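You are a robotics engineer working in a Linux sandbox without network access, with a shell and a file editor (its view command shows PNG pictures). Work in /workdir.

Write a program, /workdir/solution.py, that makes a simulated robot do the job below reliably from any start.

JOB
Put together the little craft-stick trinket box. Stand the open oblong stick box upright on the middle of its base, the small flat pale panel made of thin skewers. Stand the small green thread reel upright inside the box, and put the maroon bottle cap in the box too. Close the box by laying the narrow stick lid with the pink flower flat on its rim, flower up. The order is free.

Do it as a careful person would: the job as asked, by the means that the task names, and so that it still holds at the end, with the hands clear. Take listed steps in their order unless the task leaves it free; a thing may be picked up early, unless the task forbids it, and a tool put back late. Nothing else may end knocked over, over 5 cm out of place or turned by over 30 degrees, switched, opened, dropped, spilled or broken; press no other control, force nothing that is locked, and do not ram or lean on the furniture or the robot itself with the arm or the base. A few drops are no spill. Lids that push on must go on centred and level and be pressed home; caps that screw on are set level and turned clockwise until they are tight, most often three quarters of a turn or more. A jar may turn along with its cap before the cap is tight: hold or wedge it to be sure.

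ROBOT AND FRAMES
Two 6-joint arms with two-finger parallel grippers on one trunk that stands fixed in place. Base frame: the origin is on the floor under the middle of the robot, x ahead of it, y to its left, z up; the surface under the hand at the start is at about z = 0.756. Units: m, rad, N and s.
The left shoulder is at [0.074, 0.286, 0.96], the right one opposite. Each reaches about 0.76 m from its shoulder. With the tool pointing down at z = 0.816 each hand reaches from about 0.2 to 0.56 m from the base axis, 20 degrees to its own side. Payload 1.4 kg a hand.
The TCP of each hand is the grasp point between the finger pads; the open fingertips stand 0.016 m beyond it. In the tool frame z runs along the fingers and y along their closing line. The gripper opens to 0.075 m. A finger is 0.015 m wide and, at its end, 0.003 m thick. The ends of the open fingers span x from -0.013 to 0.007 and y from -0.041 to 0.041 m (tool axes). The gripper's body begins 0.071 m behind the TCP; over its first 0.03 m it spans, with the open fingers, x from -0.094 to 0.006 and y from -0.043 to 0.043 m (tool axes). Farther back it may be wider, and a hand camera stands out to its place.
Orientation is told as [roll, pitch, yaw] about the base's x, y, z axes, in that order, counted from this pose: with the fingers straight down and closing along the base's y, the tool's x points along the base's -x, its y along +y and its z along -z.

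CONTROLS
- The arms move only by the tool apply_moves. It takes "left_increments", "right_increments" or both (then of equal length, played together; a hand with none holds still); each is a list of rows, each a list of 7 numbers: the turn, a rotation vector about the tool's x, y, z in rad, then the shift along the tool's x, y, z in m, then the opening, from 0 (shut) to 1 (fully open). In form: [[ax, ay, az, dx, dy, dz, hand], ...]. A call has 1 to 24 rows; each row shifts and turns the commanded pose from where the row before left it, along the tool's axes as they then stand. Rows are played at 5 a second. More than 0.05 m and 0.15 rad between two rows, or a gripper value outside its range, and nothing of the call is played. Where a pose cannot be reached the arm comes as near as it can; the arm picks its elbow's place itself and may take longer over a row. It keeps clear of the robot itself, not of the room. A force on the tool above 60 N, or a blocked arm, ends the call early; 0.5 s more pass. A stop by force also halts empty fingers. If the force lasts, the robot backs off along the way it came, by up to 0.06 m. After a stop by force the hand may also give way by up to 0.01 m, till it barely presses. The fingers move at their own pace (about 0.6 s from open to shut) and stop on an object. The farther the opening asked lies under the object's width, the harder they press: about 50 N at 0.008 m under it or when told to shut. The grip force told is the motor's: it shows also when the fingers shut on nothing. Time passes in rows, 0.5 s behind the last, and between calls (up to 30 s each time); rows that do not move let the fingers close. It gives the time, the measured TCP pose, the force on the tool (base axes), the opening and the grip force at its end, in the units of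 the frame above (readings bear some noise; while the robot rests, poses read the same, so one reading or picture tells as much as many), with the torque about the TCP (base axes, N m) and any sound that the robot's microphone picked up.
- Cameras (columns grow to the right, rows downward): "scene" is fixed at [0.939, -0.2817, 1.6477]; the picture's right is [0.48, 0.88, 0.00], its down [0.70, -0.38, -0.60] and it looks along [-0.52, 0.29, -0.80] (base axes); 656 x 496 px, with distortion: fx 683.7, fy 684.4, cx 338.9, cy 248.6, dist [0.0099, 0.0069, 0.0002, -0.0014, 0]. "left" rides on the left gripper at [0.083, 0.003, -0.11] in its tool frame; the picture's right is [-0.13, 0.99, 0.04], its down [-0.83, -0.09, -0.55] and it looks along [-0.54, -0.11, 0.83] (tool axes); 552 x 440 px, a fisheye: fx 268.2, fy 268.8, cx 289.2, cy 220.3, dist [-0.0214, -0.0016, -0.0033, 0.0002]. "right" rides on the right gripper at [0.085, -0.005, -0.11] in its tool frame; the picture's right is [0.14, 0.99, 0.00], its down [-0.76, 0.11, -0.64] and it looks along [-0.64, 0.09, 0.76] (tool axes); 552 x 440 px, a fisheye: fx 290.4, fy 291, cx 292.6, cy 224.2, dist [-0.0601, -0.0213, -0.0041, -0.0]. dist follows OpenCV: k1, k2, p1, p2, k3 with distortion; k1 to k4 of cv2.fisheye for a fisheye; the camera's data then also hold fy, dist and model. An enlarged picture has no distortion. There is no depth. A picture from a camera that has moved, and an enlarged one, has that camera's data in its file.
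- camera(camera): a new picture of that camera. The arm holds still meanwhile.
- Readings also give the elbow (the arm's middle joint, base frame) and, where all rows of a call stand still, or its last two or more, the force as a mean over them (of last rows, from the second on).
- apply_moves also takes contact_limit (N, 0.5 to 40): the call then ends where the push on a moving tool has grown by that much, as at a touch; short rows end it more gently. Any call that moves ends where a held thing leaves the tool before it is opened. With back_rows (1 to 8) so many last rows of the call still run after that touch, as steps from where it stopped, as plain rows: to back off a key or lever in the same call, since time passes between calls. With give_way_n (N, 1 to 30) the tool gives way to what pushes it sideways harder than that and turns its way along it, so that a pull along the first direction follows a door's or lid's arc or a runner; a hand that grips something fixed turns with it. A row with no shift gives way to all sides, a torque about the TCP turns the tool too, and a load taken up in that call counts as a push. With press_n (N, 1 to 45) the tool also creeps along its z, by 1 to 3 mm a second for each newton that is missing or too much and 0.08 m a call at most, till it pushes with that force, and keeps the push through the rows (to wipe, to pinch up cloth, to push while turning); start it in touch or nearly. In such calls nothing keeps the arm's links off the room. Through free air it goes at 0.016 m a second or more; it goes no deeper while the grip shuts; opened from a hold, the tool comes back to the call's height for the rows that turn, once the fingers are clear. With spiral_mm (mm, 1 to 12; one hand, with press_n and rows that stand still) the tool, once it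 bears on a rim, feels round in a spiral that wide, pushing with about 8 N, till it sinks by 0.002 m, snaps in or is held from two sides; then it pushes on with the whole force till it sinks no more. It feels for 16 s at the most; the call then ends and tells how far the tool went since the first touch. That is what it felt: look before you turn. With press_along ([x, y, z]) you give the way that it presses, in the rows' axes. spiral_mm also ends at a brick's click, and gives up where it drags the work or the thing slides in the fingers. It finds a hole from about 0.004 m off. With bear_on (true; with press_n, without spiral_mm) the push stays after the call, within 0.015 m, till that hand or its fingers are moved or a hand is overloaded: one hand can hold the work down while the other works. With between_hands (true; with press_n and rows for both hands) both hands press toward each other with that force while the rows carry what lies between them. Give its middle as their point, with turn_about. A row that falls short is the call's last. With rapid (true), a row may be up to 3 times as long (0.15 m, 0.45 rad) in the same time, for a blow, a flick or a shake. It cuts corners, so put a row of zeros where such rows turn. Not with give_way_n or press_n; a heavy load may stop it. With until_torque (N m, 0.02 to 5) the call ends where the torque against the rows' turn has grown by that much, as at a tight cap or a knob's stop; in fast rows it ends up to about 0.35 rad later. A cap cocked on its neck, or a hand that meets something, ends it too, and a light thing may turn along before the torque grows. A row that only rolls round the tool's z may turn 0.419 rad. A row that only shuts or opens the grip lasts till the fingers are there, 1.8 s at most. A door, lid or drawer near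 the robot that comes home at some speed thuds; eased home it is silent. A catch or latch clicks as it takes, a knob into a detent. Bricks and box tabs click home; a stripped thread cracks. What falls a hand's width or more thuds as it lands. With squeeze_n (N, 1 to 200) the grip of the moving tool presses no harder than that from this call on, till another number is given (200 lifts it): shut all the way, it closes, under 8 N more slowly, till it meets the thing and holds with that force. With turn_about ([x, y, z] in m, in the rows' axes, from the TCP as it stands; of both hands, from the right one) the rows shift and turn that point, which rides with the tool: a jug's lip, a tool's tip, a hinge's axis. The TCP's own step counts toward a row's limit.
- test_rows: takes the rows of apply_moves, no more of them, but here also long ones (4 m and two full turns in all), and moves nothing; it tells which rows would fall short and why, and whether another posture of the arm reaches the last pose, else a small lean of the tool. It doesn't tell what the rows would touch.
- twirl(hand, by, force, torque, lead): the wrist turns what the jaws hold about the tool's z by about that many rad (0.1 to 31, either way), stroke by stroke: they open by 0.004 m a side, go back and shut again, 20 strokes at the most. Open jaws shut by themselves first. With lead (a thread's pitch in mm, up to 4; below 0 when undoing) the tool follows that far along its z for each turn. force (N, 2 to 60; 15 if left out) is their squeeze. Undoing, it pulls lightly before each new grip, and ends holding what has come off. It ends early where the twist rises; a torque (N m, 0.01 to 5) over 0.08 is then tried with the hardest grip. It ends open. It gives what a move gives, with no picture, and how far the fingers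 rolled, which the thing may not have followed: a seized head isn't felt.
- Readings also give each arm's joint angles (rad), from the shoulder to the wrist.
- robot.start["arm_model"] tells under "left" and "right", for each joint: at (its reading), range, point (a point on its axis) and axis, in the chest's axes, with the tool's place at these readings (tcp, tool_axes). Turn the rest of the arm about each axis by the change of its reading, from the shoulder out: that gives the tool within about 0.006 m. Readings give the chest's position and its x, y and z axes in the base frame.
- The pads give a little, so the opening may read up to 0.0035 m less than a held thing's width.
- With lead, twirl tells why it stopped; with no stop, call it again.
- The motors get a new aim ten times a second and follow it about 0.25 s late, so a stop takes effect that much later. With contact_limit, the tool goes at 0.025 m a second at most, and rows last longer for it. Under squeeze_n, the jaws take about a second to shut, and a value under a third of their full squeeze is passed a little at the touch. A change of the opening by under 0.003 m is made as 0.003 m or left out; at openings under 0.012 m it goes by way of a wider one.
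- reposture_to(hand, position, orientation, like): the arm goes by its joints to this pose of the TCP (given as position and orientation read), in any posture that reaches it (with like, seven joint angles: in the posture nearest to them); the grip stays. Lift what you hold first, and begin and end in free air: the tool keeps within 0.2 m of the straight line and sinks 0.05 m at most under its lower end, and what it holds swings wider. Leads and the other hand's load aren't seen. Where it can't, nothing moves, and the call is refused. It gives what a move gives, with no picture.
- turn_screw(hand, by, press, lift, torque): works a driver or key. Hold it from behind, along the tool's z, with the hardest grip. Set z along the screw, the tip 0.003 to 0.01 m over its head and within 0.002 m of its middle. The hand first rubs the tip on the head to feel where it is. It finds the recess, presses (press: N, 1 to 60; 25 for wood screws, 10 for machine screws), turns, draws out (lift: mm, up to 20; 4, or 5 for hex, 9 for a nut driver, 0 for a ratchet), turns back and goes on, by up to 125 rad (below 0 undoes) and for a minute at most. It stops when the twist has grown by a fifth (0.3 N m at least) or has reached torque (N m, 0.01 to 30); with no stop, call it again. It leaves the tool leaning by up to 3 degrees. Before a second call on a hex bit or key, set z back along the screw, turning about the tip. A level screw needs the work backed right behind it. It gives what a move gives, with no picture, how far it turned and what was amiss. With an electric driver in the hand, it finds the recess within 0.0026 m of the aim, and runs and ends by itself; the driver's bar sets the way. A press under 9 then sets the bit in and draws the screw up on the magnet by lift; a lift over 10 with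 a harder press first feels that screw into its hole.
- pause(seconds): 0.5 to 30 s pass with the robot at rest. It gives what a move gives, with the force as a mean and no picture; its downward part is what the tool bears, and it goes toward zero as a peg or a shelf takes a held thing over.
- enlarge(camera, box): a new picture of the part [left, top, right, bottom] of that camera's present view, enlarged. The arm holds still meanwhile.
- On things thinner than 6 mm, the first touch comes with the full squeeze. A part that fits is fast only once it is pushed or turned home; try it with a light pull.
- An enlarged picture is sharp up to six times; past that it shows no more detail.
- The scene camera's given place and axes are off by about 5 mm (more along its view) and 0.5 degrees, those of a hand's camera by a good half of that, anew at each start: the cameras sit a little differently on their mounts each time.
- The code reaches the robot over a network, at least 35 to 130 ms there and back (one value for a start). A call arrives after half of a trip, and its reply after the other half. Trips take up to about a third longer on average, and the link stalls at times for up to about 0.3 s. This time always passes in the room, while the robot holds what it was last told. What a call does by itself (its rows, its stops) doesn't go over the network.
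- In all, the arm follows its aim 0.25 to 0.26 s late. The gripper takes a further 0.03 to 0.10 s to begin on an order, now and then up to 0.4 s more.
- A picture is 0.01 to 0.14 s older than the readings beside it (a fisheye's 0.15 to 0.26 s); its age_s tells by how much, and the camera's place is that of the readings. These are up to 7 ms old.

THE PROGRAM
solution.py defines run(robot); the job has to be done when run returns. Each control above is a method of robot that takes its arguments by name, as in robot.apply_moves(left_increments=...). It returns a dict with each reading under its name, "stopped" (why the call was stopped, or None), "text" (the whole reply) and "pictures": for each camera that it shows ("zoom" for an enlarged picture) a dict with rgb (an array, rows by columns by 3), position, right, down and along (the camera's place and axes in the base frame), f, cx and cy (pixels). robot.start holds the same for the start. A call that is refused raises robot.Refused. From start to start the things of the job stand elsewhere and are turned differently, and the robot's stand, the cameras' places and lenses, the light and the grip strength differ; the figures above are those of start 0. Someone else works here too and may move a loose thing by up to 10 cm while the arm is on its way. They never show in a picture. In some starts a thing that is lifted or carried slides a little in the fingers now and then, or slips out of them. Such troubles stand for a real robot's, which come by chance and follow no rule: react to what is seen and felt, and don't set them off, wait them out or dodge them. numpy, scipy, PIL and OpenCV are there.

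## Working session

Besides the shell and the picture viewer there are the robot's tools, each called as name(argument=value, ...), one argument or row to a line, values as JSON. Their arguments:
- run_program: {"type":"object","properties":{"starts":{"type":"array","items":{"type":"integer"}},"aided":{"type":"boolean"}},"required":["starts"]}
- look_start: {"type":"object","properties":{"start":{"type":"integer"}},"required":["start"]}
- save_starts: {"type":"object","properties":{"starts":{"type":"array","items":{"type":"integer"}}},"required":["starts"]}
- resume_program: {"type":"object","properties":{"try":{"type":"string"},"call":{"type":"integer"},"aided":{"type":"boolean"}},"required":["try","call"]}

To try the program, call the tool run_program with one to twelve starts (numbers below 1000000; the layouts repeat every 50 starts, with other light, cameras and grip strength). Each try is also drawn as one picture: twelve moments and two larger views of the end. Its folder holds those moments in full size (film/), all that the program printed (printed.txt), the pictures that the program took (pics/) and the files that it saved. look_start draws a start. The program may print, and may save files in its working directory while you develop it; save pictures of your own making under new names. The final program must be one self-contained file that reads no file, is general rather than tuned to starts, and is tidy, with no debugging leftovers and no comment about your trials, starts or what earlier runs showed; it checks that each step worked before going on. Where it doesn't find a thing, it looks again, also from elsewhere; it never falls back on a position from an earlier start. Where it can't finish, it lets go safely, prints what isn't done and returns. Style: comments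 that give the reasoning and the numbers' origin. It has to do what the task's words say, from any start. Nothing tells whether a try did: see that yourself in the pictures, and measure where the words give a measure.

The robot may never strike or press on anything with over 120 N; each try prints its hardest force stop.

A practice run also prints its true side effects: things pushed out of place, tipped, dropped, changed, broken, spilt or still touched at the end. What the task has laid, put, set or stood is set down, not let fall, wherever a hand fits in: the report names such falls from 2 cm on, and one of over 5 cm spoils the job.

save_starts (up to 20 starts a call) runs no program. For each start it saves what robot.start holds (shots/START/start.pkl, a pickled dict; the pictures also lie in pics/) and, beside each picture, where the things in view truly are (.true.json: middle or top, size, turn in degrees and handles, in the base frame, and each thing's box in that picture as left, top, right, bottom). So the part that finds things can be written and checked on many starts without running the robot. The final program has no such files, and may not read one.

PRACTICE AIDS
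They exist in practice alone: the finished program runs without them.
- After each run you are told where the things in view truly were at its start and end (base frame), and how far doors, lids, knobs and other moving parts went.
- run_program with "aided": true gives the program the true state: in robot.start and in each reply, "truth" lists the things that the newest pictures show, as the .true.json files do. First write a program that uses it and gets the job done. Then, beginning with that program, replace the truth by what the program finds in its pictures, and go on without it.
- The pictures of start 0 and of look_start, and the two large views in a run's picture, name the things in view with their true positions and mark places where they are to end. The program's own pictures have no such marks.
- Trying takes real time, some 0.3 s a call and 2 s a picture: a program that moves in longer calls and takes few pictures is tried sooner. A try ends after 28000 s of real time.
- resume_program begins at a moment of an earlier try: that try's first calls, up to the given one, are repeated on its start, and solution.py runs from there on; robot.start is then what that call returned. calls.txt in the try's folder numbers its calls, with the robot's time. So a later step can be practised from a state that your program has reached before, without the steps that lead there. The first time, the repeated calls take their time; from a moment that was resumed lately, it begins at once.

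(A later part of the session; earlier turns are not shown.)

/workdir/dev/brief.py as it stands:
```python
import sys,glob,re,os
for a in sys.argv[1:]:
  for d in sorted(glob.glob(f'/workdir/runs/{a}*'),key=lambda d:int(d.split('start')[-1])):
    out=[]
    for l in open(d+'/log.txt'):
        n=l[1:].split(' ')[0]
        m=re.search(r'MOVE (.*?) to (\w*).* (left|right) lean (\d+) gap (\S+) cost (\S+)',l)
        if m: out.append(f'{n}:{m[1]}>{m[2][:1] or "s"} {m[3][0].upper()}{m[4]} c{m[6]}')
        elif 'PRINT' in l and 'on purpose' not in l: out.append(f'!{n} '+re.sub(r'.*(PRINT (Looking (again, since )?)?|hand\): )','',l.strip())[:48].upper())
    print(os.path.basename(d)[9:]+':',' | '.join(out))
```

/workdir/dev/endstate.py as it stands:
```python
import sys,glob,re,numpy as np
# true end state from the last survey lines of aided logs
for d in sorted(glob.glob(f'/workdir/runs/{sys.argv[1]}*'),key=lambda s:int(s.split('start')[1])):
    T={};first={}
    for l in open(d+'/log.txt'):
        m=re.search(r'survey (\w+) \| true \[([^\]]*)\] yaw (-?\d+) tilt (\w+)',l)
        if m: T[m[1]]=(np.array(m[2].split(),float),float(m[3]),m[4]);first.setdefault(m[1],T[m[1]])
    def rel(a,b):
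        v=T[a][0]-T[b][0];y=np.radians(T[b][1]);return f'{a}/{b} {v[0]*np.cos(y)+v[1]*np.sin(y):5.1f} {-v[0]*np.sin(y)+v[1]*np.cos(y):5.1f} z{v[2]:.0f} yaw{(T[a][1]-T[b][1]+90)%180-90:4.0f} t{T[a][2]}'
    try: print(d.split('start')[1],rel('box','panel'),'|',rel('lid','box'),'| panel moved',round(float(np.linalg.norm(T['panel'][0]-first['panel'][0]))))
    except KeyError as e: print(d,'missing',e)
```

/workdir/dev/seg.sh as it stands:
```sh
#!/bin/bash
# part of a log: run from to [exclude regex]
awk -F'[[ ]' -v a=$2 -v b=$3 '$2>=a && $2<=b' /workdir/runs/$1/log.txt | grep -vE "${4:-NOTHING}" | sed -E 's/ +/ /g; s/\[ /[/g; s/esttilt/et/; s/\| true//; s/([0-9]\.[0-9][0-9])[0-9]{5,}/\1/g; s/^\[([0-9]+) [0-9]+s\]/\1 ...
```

run_program(
  starts=[215,216,217,218,219,220,221,222,223,224,225,226],
  aided=true,
)

```text
start 215: the program ran to its end; ended at 392 s after 481 calls; force stops 0; side effects: none; picture: runs/049_start215/film.png
truly, at the start (base frame, m): stick box middle [0.549, -0.16, 0.776], turned -108.0 degrees; middle of the skewer panel, across the skewers top [0.562, 0.001, 0.76], turned -111.0 degrees; green thread reel middle [0.499, 0.163, 0.763], turned -6.0 degrees; stick box top [0.547, -0.159, 0.762], turned -104.0 degrees; maroon bottle cap middle [0.373, 0.124, 0.759], turned 142.0 degrees; flower lid middle [0.377, -0.192, 0.766], turned 72.0 degrees; peg lever middle [0.423, 0.103, 0.764], turned to -0.0 degrees (shut 0.0, open 16.0); clamping peg middle [0.423, 0.11, 0.757], turned -89.0 degrees; skewer panel middle [0.562, 0.001, 0.757], turned -111.0 degrees
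truly, at the end (base frame, m): stick box middle [0.565, 0.0, 0.783], turned 153.0 degrees; middle of the skewer panel, across the skewers top [0.562, 0.002, 0.76], turned -111.0 degrees; green thread reel middle [0.548, 0.01, 0.779], turned -29.0 degrees; stick box top [0.566, 0.003, 0.769], turned 157.0 degrees; maroon bottle cap middle [0.586, -0.004, 0.775], turned 20.0 degrees; flower lid middle [0.563, 0.003, 0.819], turned 164.0 degrees
truly, parts that move: peg lever turns from 0 (shut) to 16 (open) degrees: -0 at the start, -0 to -0 on the way, -0 at the end
The trinket box is put together.

start 216: the program ran to its end; ended at 339 s after 455 calls; force stops 0; side effects: none; picture: runs/049_start216/film.png
truly, at the start (base frame, m): stick box middle [0.531, -0.303, 0.78], turned -14.0 degrees; middle of the skewer panel, across the skewers top [0.555, -0.103, 0.765], turned -100.0 degrees; green thread reel middle [0.514, 0.051, 0.767], turned 107.0 degrees; stick box top [0.531, -0.305, 0.767], turned -10.0 degrees; maroon bottle cap middle [0.541, 0.179, 0.763], turned -28.0 degrees; flower lid middle [0.377, -0.298, 0.771], turned 179.0 degrees; peg lever middle [0.453, 0.022, 0.768], turned to -0.0 degrees (shut 0.0, open 16.0); clamping peg middle [0.454, 0.028, 0.761], turned -95.0 degrees; wood chip middle [0.669, -0.311, 0.835], turned -120.0 degrees; skewer panel middle [0.555, -0.103, 0.761], turned -100.0 degrees
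truly, at the end (base frame, m): stick box middle [0.557, -0.102, 0.787], turned 163.0 degrees; green thread reel middle [0.538, -0.095, 0.784], turned 65.0 degrees; stick box top [0.557, -0.1, 0.774], turned 168.0 degrees; maroon bottle cap middle [0.574, -0.107, 0.78], turned -116.0 degrees; flower lid middle [0.556, -0.097, 0.823], turned 172.0 degrees; cotton rag middle [0.525, 0.672, 0.758], its own corners [[0.377, 0.804, 0.759], [0.389, 0.544, 0.76], [0.654, 0.55, 0.758], [0.643, 0.809, 0.76]], 100% lying open
truly, parts that move: peg lever turns from 0 (shut) to 16 (open) degrees: -0 at the start, -0 to -0 on the way, -0 at the end
The trinket box is put together.

start 217: the program ran to its end; ended at 299 s after 363 calls; force stops 0; side effects: none; picture: runs/049_start217/film.png
truly, at the start (base frame, m): stick box middle [0.569, -0.139, 0.792], turned 109.0 degrees; middle of the skewer panel, across the skewers top [0.418, 0.014, 0.776], turned -155.0 degrees; green thread reel middle [0.488, 0.15, 0.779], turned 127.0 degrees; stick box top [0.572, -0.138, 0.778], turned 113.0 degrees; maroon bottle cap middle [0.37, 0.236, 0.775], turned 3.0 degrees; flower lid middle [0.428, -0.151, 0.782], turned -160.0 degrees; peg lever middle [0.448, 0.131, 0.78], turned to -0.0 degrees (shut 0.0, open 16.0); clamping peg middle [0.448, 0.137, 0.773], turned -87.0 degrees; skewer panel middle [0.418, 0.014, 0.773], turned -155.0 degrees
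truly, at the end (base frame, m): stick box middle [0.415, 0.016, 0.799], turned 107.0 degrees; middle of the skewer panel, across the skewers top [0.418, 0.014, 0.776], turned -155.0 degrees; green thread reel middle [0.41, 0.038, 0.795], turned 90.0 degrees; stick box top [0.417, 0.017, 0.785], turned 111.0 degrees; maroon bottle cap middle [0.424, -0.004, 0.791], turned 121.0 degrees; flower lid middle [0.42, 0.02, 0.834], turned 116.0 degrees
truly, parts that move: peg lever turns from 0 (shut) to 16 (open) degrees: -0 at the start, -0 to -0 on the way, -0 at the end
The trinket box is put together.

start 218: the program ran to its end; ended at 944 s after 1090 calls; force stops 0; side effects: none; picture: runs/049_start218/film.png
truly, at the start (base frame, m): stick box middle [0.498, -0.254, 0.779], turned 159.0 degrees; middle of the skewer panel, across the skewers top [0.579, 0.001, 0.764], turned 91.0 degrees; green thread reel middle [0.575, 0.193, 0.767], turned -16.0 degrees; stick box top [0.499, -0.251, 0.766], turned 164.0 degrees; maroon bottle cap middle [0.375, 0.202, 0.763], turned -54.0 degrees; flower lid middle [0.438, -0.126, 0.77], turned -18.0 degrees; peg lever middle [0.446, 0.107, 0.767], turned to -0.0 degrees (shut 0.0, open 16.0); clamping peg middle [0.446, 0.113, 0.76], turned -88.0 degrees; skewer panel middle [0.579, 0.001, 0.76], turned 91.0 degrees
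truly, at the end (base frame, m): stick box middle [0.585, -0.012, 0.786], turned 176.0 degrees; middle of the skewer panel, across the skewers top [0.586, -0.013, 0.764], turned 89.0 degrees; green thread reel middle [0.572, -0.01, 0.783], turned -9.0 degrees; stick box top [0.585, -0.009, 0.773], turned -180.0 degrees; maroon bottle cap middle [0.605, -0.009, 0.779], turned -164.0 degrees; flower lid middle [0.455, -0.021, 0.77], turned 105.0 degrees; cotton rag middle [0.498, 0.72, 0.757], its own corners [[0.336, 0.834, 0.758], [0.379, 0.577, 0.759], [0.642, 0.614, 0.757], [0.6, 0.87, 0.759]], 100% lying open
truly, parts that move: peg lever turns from 0 (shut) to 16 (open) degrees: -0 at the start, -0 to -0 on the way, -0 at the end
Not done: the lid does not lie flat on the box.

start 219: the program ran to its end; ended at 274 s after 365 calls; force stops 0; side effects: none; picture: runs/049_start219/film.png
truly, at the start (base frame, m): stick box middle [0.473, -0.152, 0.78], turned -21.0 degrees; middle of the skewer panel, across the skewers top [0.523, 0.16, 0.764], turned -15.0 degrees; green thread reel middle [0.4, 0.302, 0.767], turned -80.0 degrees; stick box top [0.472, -0.155, 0.766], turned -16.0 degrees; maroon bottle cap middle [0.366, 0.365, 0.763], turned 132.0 degrees; flower lid middle [0.407, -0.037, 0.77], turned -139.0 degrees; peg lever middle [0.434, 0.201, 0.768], turned to -0.0 degrees (shut 0.0, open 16.0); clamping peg middle [0.433, 0.208, 0.76], turned -85.0 degrees; skewer panel middle [0.523, 0.16, 0.761], turned -15.0 degrees
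truly, at the end (base frame, m): stick box middle [0.514, 0.156, 0.787], turned 70.0 degrees; middle of the skewer panel, across the skewers top [0.523, 0.16, 0.764], turned -15.0 degrees; green thread reel middle [0.521, 0.176, 0.783], turned 173.0 degrees; stick box top [0.516, 0.155, 0.773], turned 74.0 degrees; maroon bottle cap middle [0.514, 0.134, 0.779], turned 81.0 degrees; flower lid middle [0.514, 0.155, 0.822], turned -101.0 degrees; cotton rag middle [0.459, 0.713, 0.758], its own corners [[0.29, 0.817, 0.759], [0.349, 0.563, 0.759], [0.609, 0.616, 0.758], [0.551, 0.869, 0.759]], 100% lying open
truly, parts that move: peg lever turns from 0 (shut) to 16 (open) degrees: -0 at the start, -0 to -0 on the way, -0 at the end
The trinket box is put together.

start 220: the program ran to its end; ended at 421 s after 579 calls; force stops 0; side effects: none; picture: runs/049_start220/film.png
truly, at the start (base frame, m): stick box middle [0.604, -0.273, 0.776], turned -163.0 degrees; middle of the skewer panel, across the skewers top [0.626, -0.085, 0.76], turned -40.0 degrees; green thread reel middle [0.511, -0.033, 0.763], turned 1.0 degrees; stick box top [0.603, -0.27, 0.762], turned -159.0 degrees; maroon bottle cap middle [0.59, 0.078, 0.759], turned -74.0 degrees; flower lid middle [0.492, -0.249, 0.766], turned 81.0 degrees; peg lever middle [0.449, -0.018, 0.764], turned to -0.0 degrees (shut 0.0, open 16.0); clamping peg middle [0.449, -0.011, 0.757], turned -87.0 degrees; skewer panel middle [0.626, -0.085, 0.757], turned -40.0 degrees
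truly, at the end (base frame, m): stick box middle [0.634, -0.086, 0.783], turned -136.0 degrees; middle of the skewer panel, across the skewers top [0.63, -0.086, 0.76], turned -39.0 degrees; green thread reel middle [0.618, -0.1, 0.779], turned 57.0 degrees; stick box top [0.632, -0.084, 0.769], turned -132.0 degrees; maroon bottle cap middle [0.647, -0.069, 0.775], turned -121.0 degrees; flower lid middle [0.633, -0.085, 0.819], turned 54.0 degrees
truly, parts that move: peg lever turns from 0 (shut) to 16 (open) degrees: -0 at the start, -0 to -0 on the way, -0 at the end
The trinket box is put together.

start 221: the program ran to its end; ended at 353 s after 435 calls; force stops 0; side effects: none; picture: runs/049_start221/film.png
truly, at the start (base frame, m): stick box middle [0.553, -0.316, 0.792], turned 65.0 degrees; middle of the skewer panel, across the skewers top [0.502, -0.088, 0.777], turned 80.0 degrees; green thread reel middle [0.448, 0.121, 0.78], turned 24.0 degrees; stick box top [0.556, -0.317, 0.779], turned 69.0 degrees; maroon bottle cap middle [0.527, 0.288, 0.776], turned 171.0 degrees; flower lid middle [0.367, -0.226, 0.783], turned 0.0 degrees; peg lever middle [0.467, 0.018, 0.78], turned to -0.0 degrees (shut 0.0, open 16.0); clamping peg middle [0.468, 0.024, 0.773], turned -94.0 degrees; skewer panel middle [0.502, -0.088, 0.773], turned 80.0 degrees
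truly, at the end (base frame, m): stick box middle [0.506, -0.09, 0.799], turned 163.0 degrees; green thread reel middle [0.487, -0.083, 0.796], turned -35.0 degrees; stick box top [0.507, -0.087, 0.786], turned 167.0 degrees; maroon bottle cap middle [0.524, -0.092, 0.792], turned 109.0 degrees; flower lid middle [0.505, -0.087, 0.835], turned 171.0 degrees
truly, parts that move: peg lever turns from 0 (shut) to 16 (open) degrees: -0 at the start, -0 to -0 on the way, -0 at the end
The trinket box is put together.

start 222: the program ran to its end; ended at 275 s after 379 calls; force stops 0; side effects: none; picture: runs/049_start222/film.png
truly, at the start (base frame, m): stick box middle [0.446, -0.333, 0.786], turned 20.0 degrees; middle of the skewer panel, across the skewers top [0.458, -0.11, 0.771], turned -141.0 degrees; green thread reel middle [0.508, 0.017, 0.774], turned -152.0 degrees; stick box top [0.447, -0.336, 0.773], turned 24.0 degrees; maroon bottle cap middle [0.323, 0.007, 0.77], turned 106.0 degrees; flower lid middle [0.33, -0.223, 0.777], turned 83.0 degrees; peg lever middle [0.368, -0.023, 0.774], turned to -0.0 degrees (shut 0.0, open 16.0); clamping peg middle [0.368, -0.016, 0.767], turned -96.0 degrees; skewer panel middle [0.458, -0.11, 0.767], turned -141.0 degrees; wood chip middle [0.638, -0.321, 0.842], turned -121.0 degrees
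truly, at the end (base frame, m): stick box middle [0.46, -0.108, 0.793], turned 123.0 degrees; middle of the skewer panel, across the skewers top [0.458, -0.11, 0.771], turned -141.0 degrees; green thread reel middle [0.45, -0.09, 0.79], turned 111.0 degrees; stick box top [0.462, -0.106, 0.78], turned 127.0 degrees; maroon bottle cap middle [0.474, -0.121, 0.786], turned -12.0 degrees; flower lid middle [0.458, -0.102, 0.829], turned 132.0 degrees; cotton rag middle [0.514, 0.665, 0.764], its own corners [[0.368, 0.8, 0.765], [0.376, 0.539, 0.766], [0.641, 0.54, 0.764], [0.635, 0.799, 0.766]], 100% lying open; purple tape piece middle [0.333, -0.924, 0.768], turned -101.0 degrees
truly, parts that move: peg lever turns from 0 (shut) to 16 (open) degrees: -0 at the start, -0 to -0 on the way, -0 at the end; bead box lid turns from 0 (shut) to 150 (open) degrees: -0 at the start, -0 to -0 on the way, -0 at the end
The trinket box is put together.

start 223: the program ran to its end; ended at 477 s after 548 calls; force stops 0; side effects: none; picture: runs/049_start223/film.png
truly, at the start (base frame, m): stick box middle [0.581, -0.257, 0.778], turned -138.0 degrees; middle of the skewer panel, across the skewers top [0.565, -0.063, 0.763], turned 164.0 degrees; green thread reel middle [0.603, 0.115, 0.765], turned -145.0 degrees; stick box top [0.579, -0.255, 0.765], turned -134.0 degrees; maroon bottle cap middle [0.583, 0.272, 0.761], turned 77.0 degrees; flower lid middle [0.443, -0.236, 0.768], turned 15.0 degrees; peg lever middle [0.496, 0.053, 0.766], turned to -0.0 degrees (shut 0.0, open 16.0); clamping peg middle [0.496, 0.06, 0.759], turned -91.0 degrees; skewer panel middle [0.565, -0.063, 0.759], turned 164.0 degrees
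truly, at the end (base frame, m): stick box middle [0.566, -0.063, 0.785], turned -113.0 degrees; middle of the skewer panel, across the skewers top [0.565, -0.063, 0.763], turned 164.0 degrees; green thread reel middle [0.556, -0.082, 0.782], turned -107.0 degrees; stick box top [0.563, -0.062, 0.772], turned -109.0 degrees; flower lid middle [0.562, -0.062, 0.821], turned -105.0 degrees
truly, parts that move: peg lever turns from 0 (shut) to 16 (open) degrees: -0 at the start, -0 to -0 on the way, -0 at the end
The trinket box is put together.

start 224: the program ran to its end; ended at 383 s after 463 calls; force stops 0; side effects: none; picture: runs/049_start224/film.png
truly, at the start (base frame, m): stick box middle [0.475, -0.325, 0.773], turned -17.0 degrees; middle of the skewer panel, across the skewers top [0.578, -0.17, 0.758], turned -133.0 degrees; green thread reel middle [0.526, 0.015, 0.761], turned 100.0 degrees; stick box top [0.474, -0.328, 0.76], turned -13.0 degrees; maroon bottle cap middle [0.508, 0.137, 0.757], turned 155.0 degrees; flower lid middle [0.355, -0.304, 0.764], turned 114.0 degrees; peg lever middle [0.411, -0.065, 0.762], turned to -0.0 degrees (shut 0.0, open 16.0); clamping peg middle [0.411, -0.059, 0.754], turned -91.0 degrees; skewer panel middle [0.578, -0.17, 0.754], turned -133.0 degrees
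truly, at the end (base frame, m): stick box middle [0.577, -0.172, 0.78], turned 132.0 degrees; middle of the skewer panel, across the skewers top [0.578, -0.17, 0.758], turned -133.0 degrees; green thread reel middle [0.565, -0.155, 0.777], turned 27.0 degrees; stick box top [0.579, -0.17, 0.767], turned 136.0 degrees; maroon bottle cap middle [0.596, -0.183, 0.773], turned 139.0 degrees; flower lid middle [0.581, -0.168, 0.816], turned 141.0 degrees; cotton rag middle [0.501, 0.679, 0.752], its own corners [[0.346, 0.802, 0.752], [0.374, 0.543, 0.753], [0.638, 0.565, 0.751], [0.611, 0.823, 0.753]], 100% lying open
truly, parts that move: peg lever turns from 0 (shut) to 16 (open) degrees: -0 at the start, -0 to -0 on the way, -0 at the end; bead box lid turns from 0 (shut) to 150 (open) degrees: -0 at the start, -0 to -0 on the way, -0 at the end
The trinket box is put together.

start 225: the program ran to its end; ended at 433 s after 517 calls; force stops 0; side effects: none; picture: runs/049_start225/film.png
truly, at the start (base frame, m): stick box middle [0.577, -0.199, 0.791], turned 12.0 degrees; middle of the skewer panel, across the skewers top [0.603, -0.074, 0.776], turned -103.0 degrees; green thread reel middle [0.584, 0.185, 0.779], turned -167.0 degrees; stick box top [0.578, -0.201, 0.778], turned 17.0 degrees; maroon bottle cap middle [0.42, 0.158, 0.775], turned 82.0 degrees; flower lid middle [0.387, -0.279, 0.782], turned -31.0 degrees; peg lever middle [0.452, 0.036, 0.78], turned to -0.0 degrees (shut 0.0, open 16.0); clamping peg middle [0.452, 0.043, 0.772], turned -93.0 degrees; skewer panel middle [0.603, -0.074, 0.772], turned -103.0 degrees
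truly, at the end (base frame, m): stick box middle [0.601, -0.077, 0.798], turned 160.0 degrees; middle of the skewer panel, across the skewers top [0.603, -0.074, 0.776], turned -103.0 degrees; green thread reel middle [0.589, -0.063, 0.795], turned 150.0 degrees; stick box top [0.602, -0.075, 0.785], turned 164.0 degrees; maroon bottle cap middle [0.621, -0.077, 0.791], turned 153.0 degrees; flower lid middle [0.605, -0.077, 0.834], turned -13.0 degrees
truly, parts that move: peg lever turns from 0 (shut) to 16 (open) degrees: -0 at the start, -0 to -0 on the way, -0 at the end
The trinket box is put together.

start 226: the program ran to its end; ended at 358 s after 477 calls; force stops 0; side effects: none; picture: runs/049_start226/film.png
truly, at the start (base frame, m): stick box middle [0.521, -0.101, 0.781], turned 179.0 degrees; middle of the skewer panel, across the skewers top [0.518, 0.033, 0.766], turned 170.0 degrees; green thread reel middle [0.519, 0.221, 0.769], turned 117.0 degrees; stick box top [0.521, -0.099, 0.768], turned -177.0 degrees; maroon bottle cap middle [0.414, 0.315, 0.765], turned -161.0 degrees; flower lid middle [0.356, -0.042, 0.772], turned 127.0 degrees; peg lever middle [0.352, 0.151, 0.77], turned to -0.0 degrees (shut 0.0, open 16.0); clamping peg middle [0.351, 0.158, 0.762], turned -86.0 degrees; skewer panel middle [0.518, 0.033, 0.762], turned 170.0 degrees; pen stand with a star middle [0.646, 0.144, 0.801], turned -139.0 degrees
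truly, at the end (base frame, m): stick box middle [0.522, 0.033, 0.788], turned -107.0 degrees; middle of the skewer panel, across the skewers top [0.518, 0.033, 0.766], turned 170.0 degrees; green thread reel middle [0.514, 0.014, 0.785], turned -169.0 degrees; stick box top [0.519, 0.034, 0.775], turned -103.0 degrees; maroon bottle cap middle [0.525, 0.051, 0.781], turned 177.0 degrees; flower lid middle [0.521, 0.029, 0.824], turned -98.0 degrees; cotton rag middle [0.386, 0.731, 0.76], its own corners [[0.22, 0.84, 0.76], [0.272, 0.584, 0.761], [0.533, 0.63, 0.759], [0.483, 0.884, 0.761]], 100% lying open
truly, parts that move: peg lever turns from 0 (shut) to 16 (open) degrees: -0 at the start, -0 to -0 on the way, -0 at the end
The trinket box is put together.
```

```bash
cd /workdir && python dev/brief.py 049 | cut -c1-900; python dev/endstate.py 049; grep -E "MOVE|PRINT|TEXT" runs/049_start218/log.txt | cut -c1-220
```

```text
215: 8:box>s R30 c12.9 | 70:cap>b L20 c2.9 | 194:reel>b L20 c3.6 | 311:box>p L30 c2.8 | 402:lid>b R30 c3.1 | !481 THE TRINKET BOX IS PUT TOGETHER.
216: 8:box>s R0 c14.3 | 68:cap>b L30 c4.3 | 176:reel>b R30 c3.9 | 283:box>p R30 c2.7 | 372:lid>b R20 c3.4 | !455 THE TRINKET BOX IS PUT TOGETHER.
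217: 8:box>p R30 c10.0 | 73:cap>b L20 c2.9 | 181:reel>b L20 c3.9 | 281:lid>b R20 c2.5 | !363 THE TRINKET BOX IS PUT TOGETHER.
218: 8:box>s R20 c13.0 | 74:cap>b L20 c2.5 | 176:reel>b L20 c3.6 | !189 THE REEL IS NO LONGER AS IT WAS. | 207:reel>b L30 c3.9 | 328:box>p L30 c3.6 | 421:lid>b L35 c6.4 | 529:lid>s R40 c11.1 | !537 THE LID IS NOT WHERE IT WAS. | 549:lid>s R35 c11.3 | !589 THE FINGERS DID NOT GET THE LID. | 608:lid>s R35 c21.2 | !616 THAT IS TOO FAR FOR THE RIGHT ARM. | 629:lid>s L45 c24.9 | !663 THE LID HAS SHIFTED IN THE FINGERS. | 699:box>p R35 c5.4 | !733 THE BOX CANNOT BE PUT THERE WITH THIS GRIP. | 776:box>p L35 c4.0 | !870 THE BOX IS NOT WHERE IT WAS. | !893 THE BOX IS NOT WHERE IT WAS. | !939 THE BOX IS NOT WHERE IT WAS. | !960 THE BOX IS NOT WHERE IT WAS. | !984 THE BOX IS NOT WHERE IT WAS. | !1030 THE BOX IS NOT WHERE IT WAS. | !1051 THE BOX IS NOT WHERE IT WAS. | !1075 THE BOX IS NOT WHERE IT WAS. | !1090 NOT DONE: THE LID DOES NOT LIE FLAT ON THE BOX.
219: 9:box>p L35 c11.1 | 81:cap>b L20 c2.9 | 185:reel>b L20 c3.7 | 285:lid>b L20 c3.0 | !365 THE TRINKET BOX IS PUT TOGETHER.
220: 8:cap>s L30 c7.1 | 75:cap>b R35 c4.7 | !80 THE CAP IS NOT WHERE IT WAS. | 89:cap>b R35 c5.4 | 190:reel>b R20 c3.6 | 308:box>p R30 c3.4 | 401:lid>b R30 c6.0 | !459 THE HELD THING LEFT THE TOOL; THE COMMANDED POSE | 492:lid>b R35 c8.8 | !579 THE TRINKET BOX IS PUT TOGETHER.
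221: 8:box>s R0 c13.4 | 62:cap>b L20 c2.5 | 168:reel>b R30 c4.0 | 272:box>p R20 c2.5 | 353:lid>b R10 c2.9 | !435 THE TRINKET BOX IS PUT TOGETHER.
222: 8:box>p R0 c9.4 | 81:cap>b R20 c3.0 | 191:reel>b R30 c3.9 | 301:lid>b R0 c3.5 | !379 THE TRINKET BOX IS PUT TOGETHER.
223: 8:cap>s L30 c5.9 | 76:cap>b R20 c2.7 | 188:reel>s L30 c6.5 | 255:reel>b R20 c3.6 | !258 THE REEL IS NOT WHERE IT WAS. | 273:reel>b R30 c3.9 | 376:box>p R30 c3.2 | 467:lid>b R30 c2.8 | !548 THE TRINKET BOX IS PUT TOGETHER.
224: 8:box>p R20 c13.8 | 78:cap>b R40 c7.4 | !91 THE CAP IS NO LONGER AS IT WAS. | 101:cap>s L30 c6.4 | 160:cap>b R30 c3.6 | 267:reel>b R30 c4.4 | 375:lid>b R30 c4.0 | !463 THE TRINKET BOX IS PUT TOGETHER.
225: 8:box>s R20 c13.3 | 68:cap>b L20 c2.5 | 180:reel>b L30 c4.2 | 294:box>p R35 c3.8 | !319 THE HELD THING LEFT THE TOOL; THE COMMANDED POSE | 344:box>p R30 c3.8 | 428:lid>b R35 c7.1 | !517 THE TRINKET BOX IS PUT TOGETHER.
226: 10:box>s R20 c12.2 | 77:cap>b L20 c2.5 | 197:reel>b L20 c3.6 | 310:box>p L20 c3.0 | 388:lid>b L30 c3.3 | !477 THE TRINKET BOX IS PUT TOGETHER.
215 box/panel   2.1   1.1 z7 yaw   1 t0 | lid/box   0.4   1.7 z45 yaw   2 t0 | panel moved 1
216 box/panel   0.5   2.2 z7 yaw   0 t0 | lid/box  -0.5  -0.9 z46 yaw   0 t0 | panel moved 1
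217 box/panel  -4.3  -0.3 z7 yaw  -2 t0 | lid/box  -0.7  -2.4 z45 yaw   0 t0 | panel moved 0
218 box/panel   2.7  -3.7 z7 yaw   3 t0 | lid/box 129.6  15.0 z-7 yaw -80 t0 | panel moved 16
219 box/panel  -5.0   4.5 z7 yaw   1 t0 | lid/box  -1.3   0.5 z45 yaw   0 t0 | panel moved 0
220 box/panel   1.3  -1.3 z7 yaw  -1 t0 | lid/box  -0.4  -0.5 z45 yaw   1 t0 | panel moved 4
221 box/panel  -2.8  -1.9 z7 yaw   0 t0 | lid/box  -1.0   1.0 z45 yaw  -1 t0 | panel moved 0
222 box/panel  -1.9   4.4 z7 yaw   1 t0 | lid/box   3.5   1.7 z45 yaw   0 t0 | panel moved 0
223 box/panel   1.2  -2.0 z7 yaw   0 t0 | lid/box  -2.2  -0.4 z46 yaw  -1 t0 | panel moved 0
224 box/panel  -0.8  -0.4 z7 yaw   1 t0 | lid/box  -2.6  -1.9 z45 yaw   0 t0 | panel moved 0
225 box/panel  -2.5  -1.8 z7 yaw   0 t0 | lid/box  -4.3  -0.4 z45 yaw  -2 t0 | panel moved 0
226 box/panel   0.6   1.0 z7 yaw   0 t0 | lid/box   1.5   3.7 z45 yaw   0 t0 | panel moved 0
[8 8s] MOVE box to [44.  0.] right lean 20 gap 0.075 cost 13.0 [ 3.6 -0.  45.4]
[74 70s] MOVE cap to box left lean 20 gap 0.016 cost 2.5 [ -3.6 -16.5  20.4]
[176 160s] MOVE reel to box left lean 20 gap 0.048 cost 3.6 [-3.6  0.  30.4]
[189 187s] PRINT Looking again, since the reel is no longer as it was.
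[207 207s] MOVE reel to box left lean 30 gap 0.048 cost 3.9 [-6.3  0.  30.4]
[328 296s] MOVE box to panel left lean 30 gap 0.024 cost 3.6 [ 21.2 -29.4  50.4]
[421 364s] MOVE lid to box left lean 35 gap 0.058 cost 6.4 [-11.5   0.   17.1]
[529 432s] MOVE lid to [ 48. -18.] right lean 40 gap 0.056 cost 11.1 [25.2  2.4 24.8]
[537 447s] PRINT Looking again, since the lid is not where it was.
[549 455s] MOVE lid to [ 50. -20.] right lean 35 gap 0.056 cost 11.3 [26.   3.3 25.1]
[589 492s] PRINT Looking again, since the fingers did not get the lid.
[608 500s] MOVE lid to [ 50. -16.] right lean 35 gap 0.058 cost 21.2 [-11.5   0.   17.1]
[616 519s] PRINT Looking again, since that is too far for the right arm.
[629 527s] MOVE lid to [58. 16.] left lean 45 gap 0.056 cost 24.9 [24.4 16.7 24.3]
[663 560s] PRINT Looking again, since the lid has shifted in the fingers.
[699 589s] MOVE box to panel right lean 35 gap 0.024 cost 5.4 [27.1 29.4 50.1]
[733 621s] PRINT Looking again, since the box cannot be put there with this grip.
[776 658s] MOVE box to panel left lean 35 gap 0.024 cost 4.0 [ 22.5 -29.4  50.1]
[870 722s] PRINT Looking again, since the box is not where it was.
[893 743s] PRINT Looking again, since the box is not where it was.
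[939 796s] PRINT Looking again, since the box is not where it was.
[960 816s] PRINT Looking again, since the box is not where it was.
[984 837s] PRINT Looking again, since the box is not where it was.
[1030 889s] PRINT Looking again, since the box is not where it was.
[1051 909s] PRINT Looking again, since the box is not where it was.
[1075 930s] PRINT Looking again, since the box is not where it was.
[1090 940s] PRINT Not done: the lid does not lie flat on the box.
```

View /workdir/runs/049_start218/film.png

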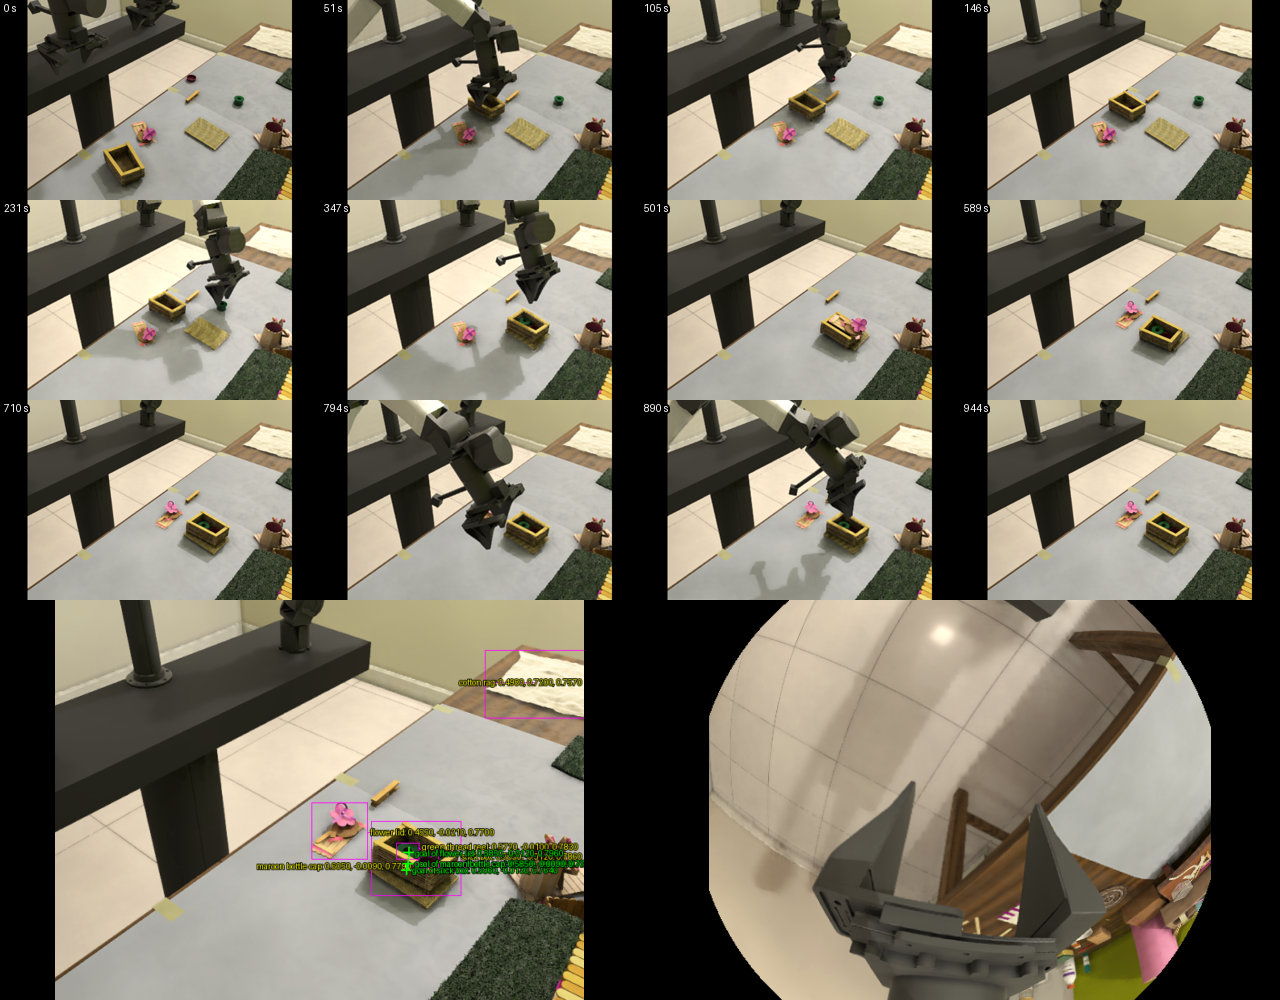

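```bash
cd /workdir && dev/seg.sh 049_start218 400 530 "fit |look" 230
```

```text
411 survey panel  [579. 1.4 757. ] yaw 176 tilt 0 err [11.9 1.2 3. ] et 0.0
411 survey box  [577.6 1.4 764. ] yaw 177 tilt 0 err [11.9 1.4 3. ] et 0.0
411 survey lid  [437.5 -124.3 757. ] yaw -24 tilt 0 err [12.3 3.6 3. ] et 0.0
414 search box [(0.99, [0.0, 0.0]), (0.18, [-83.0, 19.0]), (0.16, [-85.0, 87.0])] #296
417 bias left [-12. -2.1 2.1] shift [2. -1.2 1. ] False
418 search reel [(0.46, [-12.0, 2.0]), (0.33, [2.0, 16.0]), (0.3, [-28.0, -7.0])] #306
419 inside reel [14.5 -5.9 8.7] 0 true [15. -6.9 9. ]
420 search cap [(0.37, [18.0, 2.0]), (0.34, [14.0, -8.0]), (0.37, [30.0, -15.0])] #308
421 inside cap [-22.4 1.8 9.2] 0 true [-21.4 0.2 9. ]
421 MOVE lid to box left lean 35 gap 0.058 cost 6.4 [-11.5 0. 17.1]
423 search lid [(0.95, [-1.0, -6.0]), (0.15, [-124.0, -7.0])] #310
424 bias left [-15.6 -8.3 3.3] shift [-3.6 -6.2 1.2] False
427 miss [-0.8 -7.1 -70.5 -0. -0.8 1.2] press -0.9 stalls 0 lead [0.9 3.3 -9.3 8.1 -0.3 -1. ] margins [58.5 58.7]
429 miss [-1. 1.2 -59.4 0.3 0.3 0.4] press 2.9 stalls 0 lead [-3.9 23.8 -13.7 -2.8 -7.8 -8.3] margins [58.3 61.2]
431 miss [-0.4 0.6 -40.8 -0.3 -0.1 -0.2] press 2.1 stalls 0 lead [-3.5 26.1 -19.9 5.1 -2.3 -4. ] margins [58.8 62.5]
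433 miss [-0.6 0.7 -37.4 -0.5 -0.2 -0.2] press 1.6 stalls 0 lead [-3.2 25.4 -20.5 1.7 -0.4 -3.8] margins [58.9 62.8]
435 miss [-1.3 1.7 -33.6 -0.5 -0.2 -0.2] press 2.4 stalls 0 lead [-3.1 27.1 -21.5 8.4 -1.2 -3.5] margins [59. 63.5]
437 miss [-1.1 1.5 -30.2 -0.7 -0.3 -0.2] press 2.9 stalls 0 lead [-2.4 27.4 -21.6 11.7 -1.8 -3.3] margins [59. 63.7]
439 miss [-0. 0.3 -22.6 -1.5 -0.8 -0.1] press 0.0 stalls 0 lead [-3.7 18.1 -13.6 6.8 -2.7 -5.2] margins [57.9 63.4]
441 miss [1.7 -1.9 -14.1 -1.4 -0.7 -0.1] press 1.9 stalls 0 lead [-2.3 17.1 -0.5 -0.9 0.5 -1.9] margins [62.3 65.6]
443 miss [1.2 -1.1 -9. -1.2 -0.5 -0.1] press 3.9 stalls 0 lead [-3. 22.9 -9.6 -2.8 -1.7 -2.9] margins [63.5 66.8]
445 miss [1.2 -0.9 -1.3 -1.3 -0.5 -0. ] press 0.9 stalls 0 lead [-1.3 19. -12.3 -5. -0.4 -2.7] margins [63.8 67.8]
447 miss [-0.4 1. 0.2 -0.9 -0.2 -0.3] press 2.9 stalls 0 lead [-1.4 20.8 -8.2 -9.7 -3.9 -3. ] margins [63.2 68.3]
449 miss [-0.8 1.6 0.3 -0.8 -0.2 -0.3] press 4.9 stalls 1 lead [-1.6 23.6 -7.1 -7.6 -5.4 -3.7] margins [63.1 68.4]
451 miss [-2.3 2.3 -0.4 -0.7 0.3 -0. ] press 7.0 stalls 2 lead [-2. 26.7 -6.3 -0.3 -3.5 3.6] margins [63. 68.9]
453 miss [-1.5 2.6 0.2 -0.6 0.2 -0.4] press 8.1 stalls 3 lead [-0.4 27.1 -6.1 14. -0.8 -6.1] margins [63. 68.8]
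455 gap 40.0 expected 39.86
457 hold lid 40.0 -0.12  [437.5 -125.3 771. ] yaw -23 tilt 0 err [-5.1 -4.4 8. ] et 0.4
457 seat cost 1.1 [0. 0. 43.8] 180
460 hold lid 40.0 0.1  [572.9 56.5 825. ] yaw -4 tilt 1 err [-1.2 -1.6 6.9] et 1.4
461 search box [(0.53, [0.0, 8.0]), (0.17, [82.0, 9.0]), (0.18, [71.0, 86.0])] #352
462 bias left [-10.9 -2. 1.6] shift [4.7 6.3 -1.7] False
462 seat cost 1.2 [0. 0. 43.8] 180
464 hold lid 40.0 -0.12  [621.9 81.4 803. ] yaw -2 tilt 1 err [-1.4 -0.4 6.2] et 1.3
465 search box [(0.74, [-2.0, 2.0]), (0.29, [-70.0, 21.0]), (0.21, [9.0, 56.0])] #356
466 bias left [-10.1 -1. 1.2] shift [0.8 1.1 -0.4] False
466 seat cost 1.3 [0. 0. 43.8] 180
468 hold lid 40.0 -0.12  [577.9 5.4 817. ] yaw -3 tilt 1 err [-2.6 -3.9 7.6] et 1.4
470 hold lid 40.0 -0.12  [577.9 5.4 817. ] yaw -3 tilt 1 err [-2.6 -3.9 7.6] et 1.4
470 miss [4.2 0.2 -12.5 -0.2 -0.4 0.1] press -3.9 stalls 0 lead [-0.7 19.1 -28.7 14.3 -8.6 -3.6] margins [25.1 50.2]
473 hold lid 40.0 -0.12  [584.9 5.4 822. ] yaw -2 tilt 1 err [-2.6 -4.8 6.5] et 2.3
473 miss [-2.8 1.1 -16.5 -0.1 1.4 -0.5] press -1.7 stalls 0 lead [0. 21.5 -24.1 0.4 -2.1 -2. ] margins [24.6 51.5]
476 hold lid 40.0 -0.12  [582.9 5.4 823. ] yaw -2 tilt 0 err [-2.2 -4.9 6.3] et 2.1
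476 miss [-1.2 1.3 -17.2 -0.3 1. -0.5] press 0.7 stalls 0 lead [-0.7 19.9 -14.5 1.3 -2.7 -0.6] margins [23.7 50.6]
479 hold lid 40.0 -0.12  [582.9 5.4 822. ] yaw -2 tilt 1 err [-3.1 -3.8 6.8] et 2.5
479 miss [-0.3 0.1 -16.7 -0.8 1. -0.2] press 2.5 stalls 1 lead [0.4 26.4 -20.2 6.5 2. 2.9] margins [24.3 50.6]
482 hold lid 40.0 -0.12  [582.9 5.4 822. ] yaw -2 tilt 0 err [-2.2 -4.1 6.5] et 2.2
482 miss [-1.2 0.4 -16.4 -0.3 1. -0.7] press 3.4 stalls 2 lead [-1.4 26.4 -18. 8.2 -0.6 -1.7] margins [24.1 50.7]
485 hold lid 40.0 -0.12  [580.9 6.4 818. ] yaw -2 tilt 0 err [-2.3 -4.4 6. ] et 2.2
485 miss [0.9 -0.2 -11.9 -0.6 0.6 -0.6] press 0.9 stalls 0 lead [-0.1 27.1 -27. 11. 0.4 -1.8] margins [24.9 50.9]
488 search box [(0.22, [-15.0, -20.0])] #386
491 hold lid 40.0 -0.12  [586.9 2.4 816. ] yaw -2 tilt 1 err [-2.3 -4. 7.4] et 3.0
491 miss [-15.1 -29.7 -14. 3.4 1.4 -4.6] press 2.6 stalls 1 lead [-1.8 26. -20.1 10.2 -0.6 0.6] margins [24.2 52.4]
494 hold lid 40.0 -0.12  [572. -28.5 815. ] yaw -7 tilt 3 err [-3.2 -4.9 6.9] et 1.3
494 miss [-1.8 2.1 -13.6 0.2 0.2 -0.2] press 0.6 stalls 1 lead [0.7 23.8 -23.7 14.2 -3. 4.4] margins [10.3 44.9]
497 hold lid 40.0 -0.12  [572. -28.5 815. ] yaw -7 tilt 3 err [-2.7 -4.4 7.3] et 1.5
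497 miss [-2.4 1.5 -13.8 0.1 0.3 -0.2] press 1.6 stalls 1 lead [0.9 23.3 -21.8 21.2 -2.3 7.6] margins [10.2 44.9]
500 hold lid 40.0 -0.12  [570. -25.5 812. ] yaw -7 tilt 4 err [-3.1 -4.8 9.1] et 1.8
500 miss [0.4 -0.7 -12.4 -0.6 -0.3 0.1] press 1.2 stalls 1 lead [0. 22.3 -19.1 12.6 -3.2 2.1] margins [10. 43.9]
503 hold lid 40.0 -0.12  [572. -27.5 812. ] yaw -7 tilt 4 err [-2.4 -5. 7.4] et 1.4
503 miss [-2. 1.4 -10.8 -0.1 -0.1 -0.4] press -0.4 stalls 0 lead [-0. 12.3 1.1 -10.9 -1.8 -3.3] margins [8.6 43.9]
506 hold lid 40.0 -0.12  [569. -25.5 802. ] yaw -7 tilt 5 err [-2.5 -4.2 10. ] et 1.9
506 miss [0.2 -0.8 -2.8 -0.8 -0.7 -0.3] press -4.3 stalls 0 lead [0.1 12.5 -23.3 23.9 0.4 -4.6] margins [10.3 44.5]
506 at seat [0.2 -0.8 -2.8 -0.8 -0.7 -0.3]  [569. -25.5 802. ] yaw -7 tilt 5 err [-2.5 -4.2 10. ] et 1.9
507 opened 51.9 of 52.0
529 survey panel  [579. -0.6 757. ] yaw 176 tilt 0 err [11.6 -0. 3. ] et 0.0
529 survey box  [568.8 -23.6 755. ] yaw 173 tilt 6 err [13. -7. 12.] et 0.0
529 survey lid  [568. -26.5 802. ] yaw -7 tilt 6 err [10.9 0.1 8.8] et 6.5
529 MOVE lid to [48. -18.] right lean 40 gap 0.056 cost 11.1 [25.2 2.4 24.8]
```

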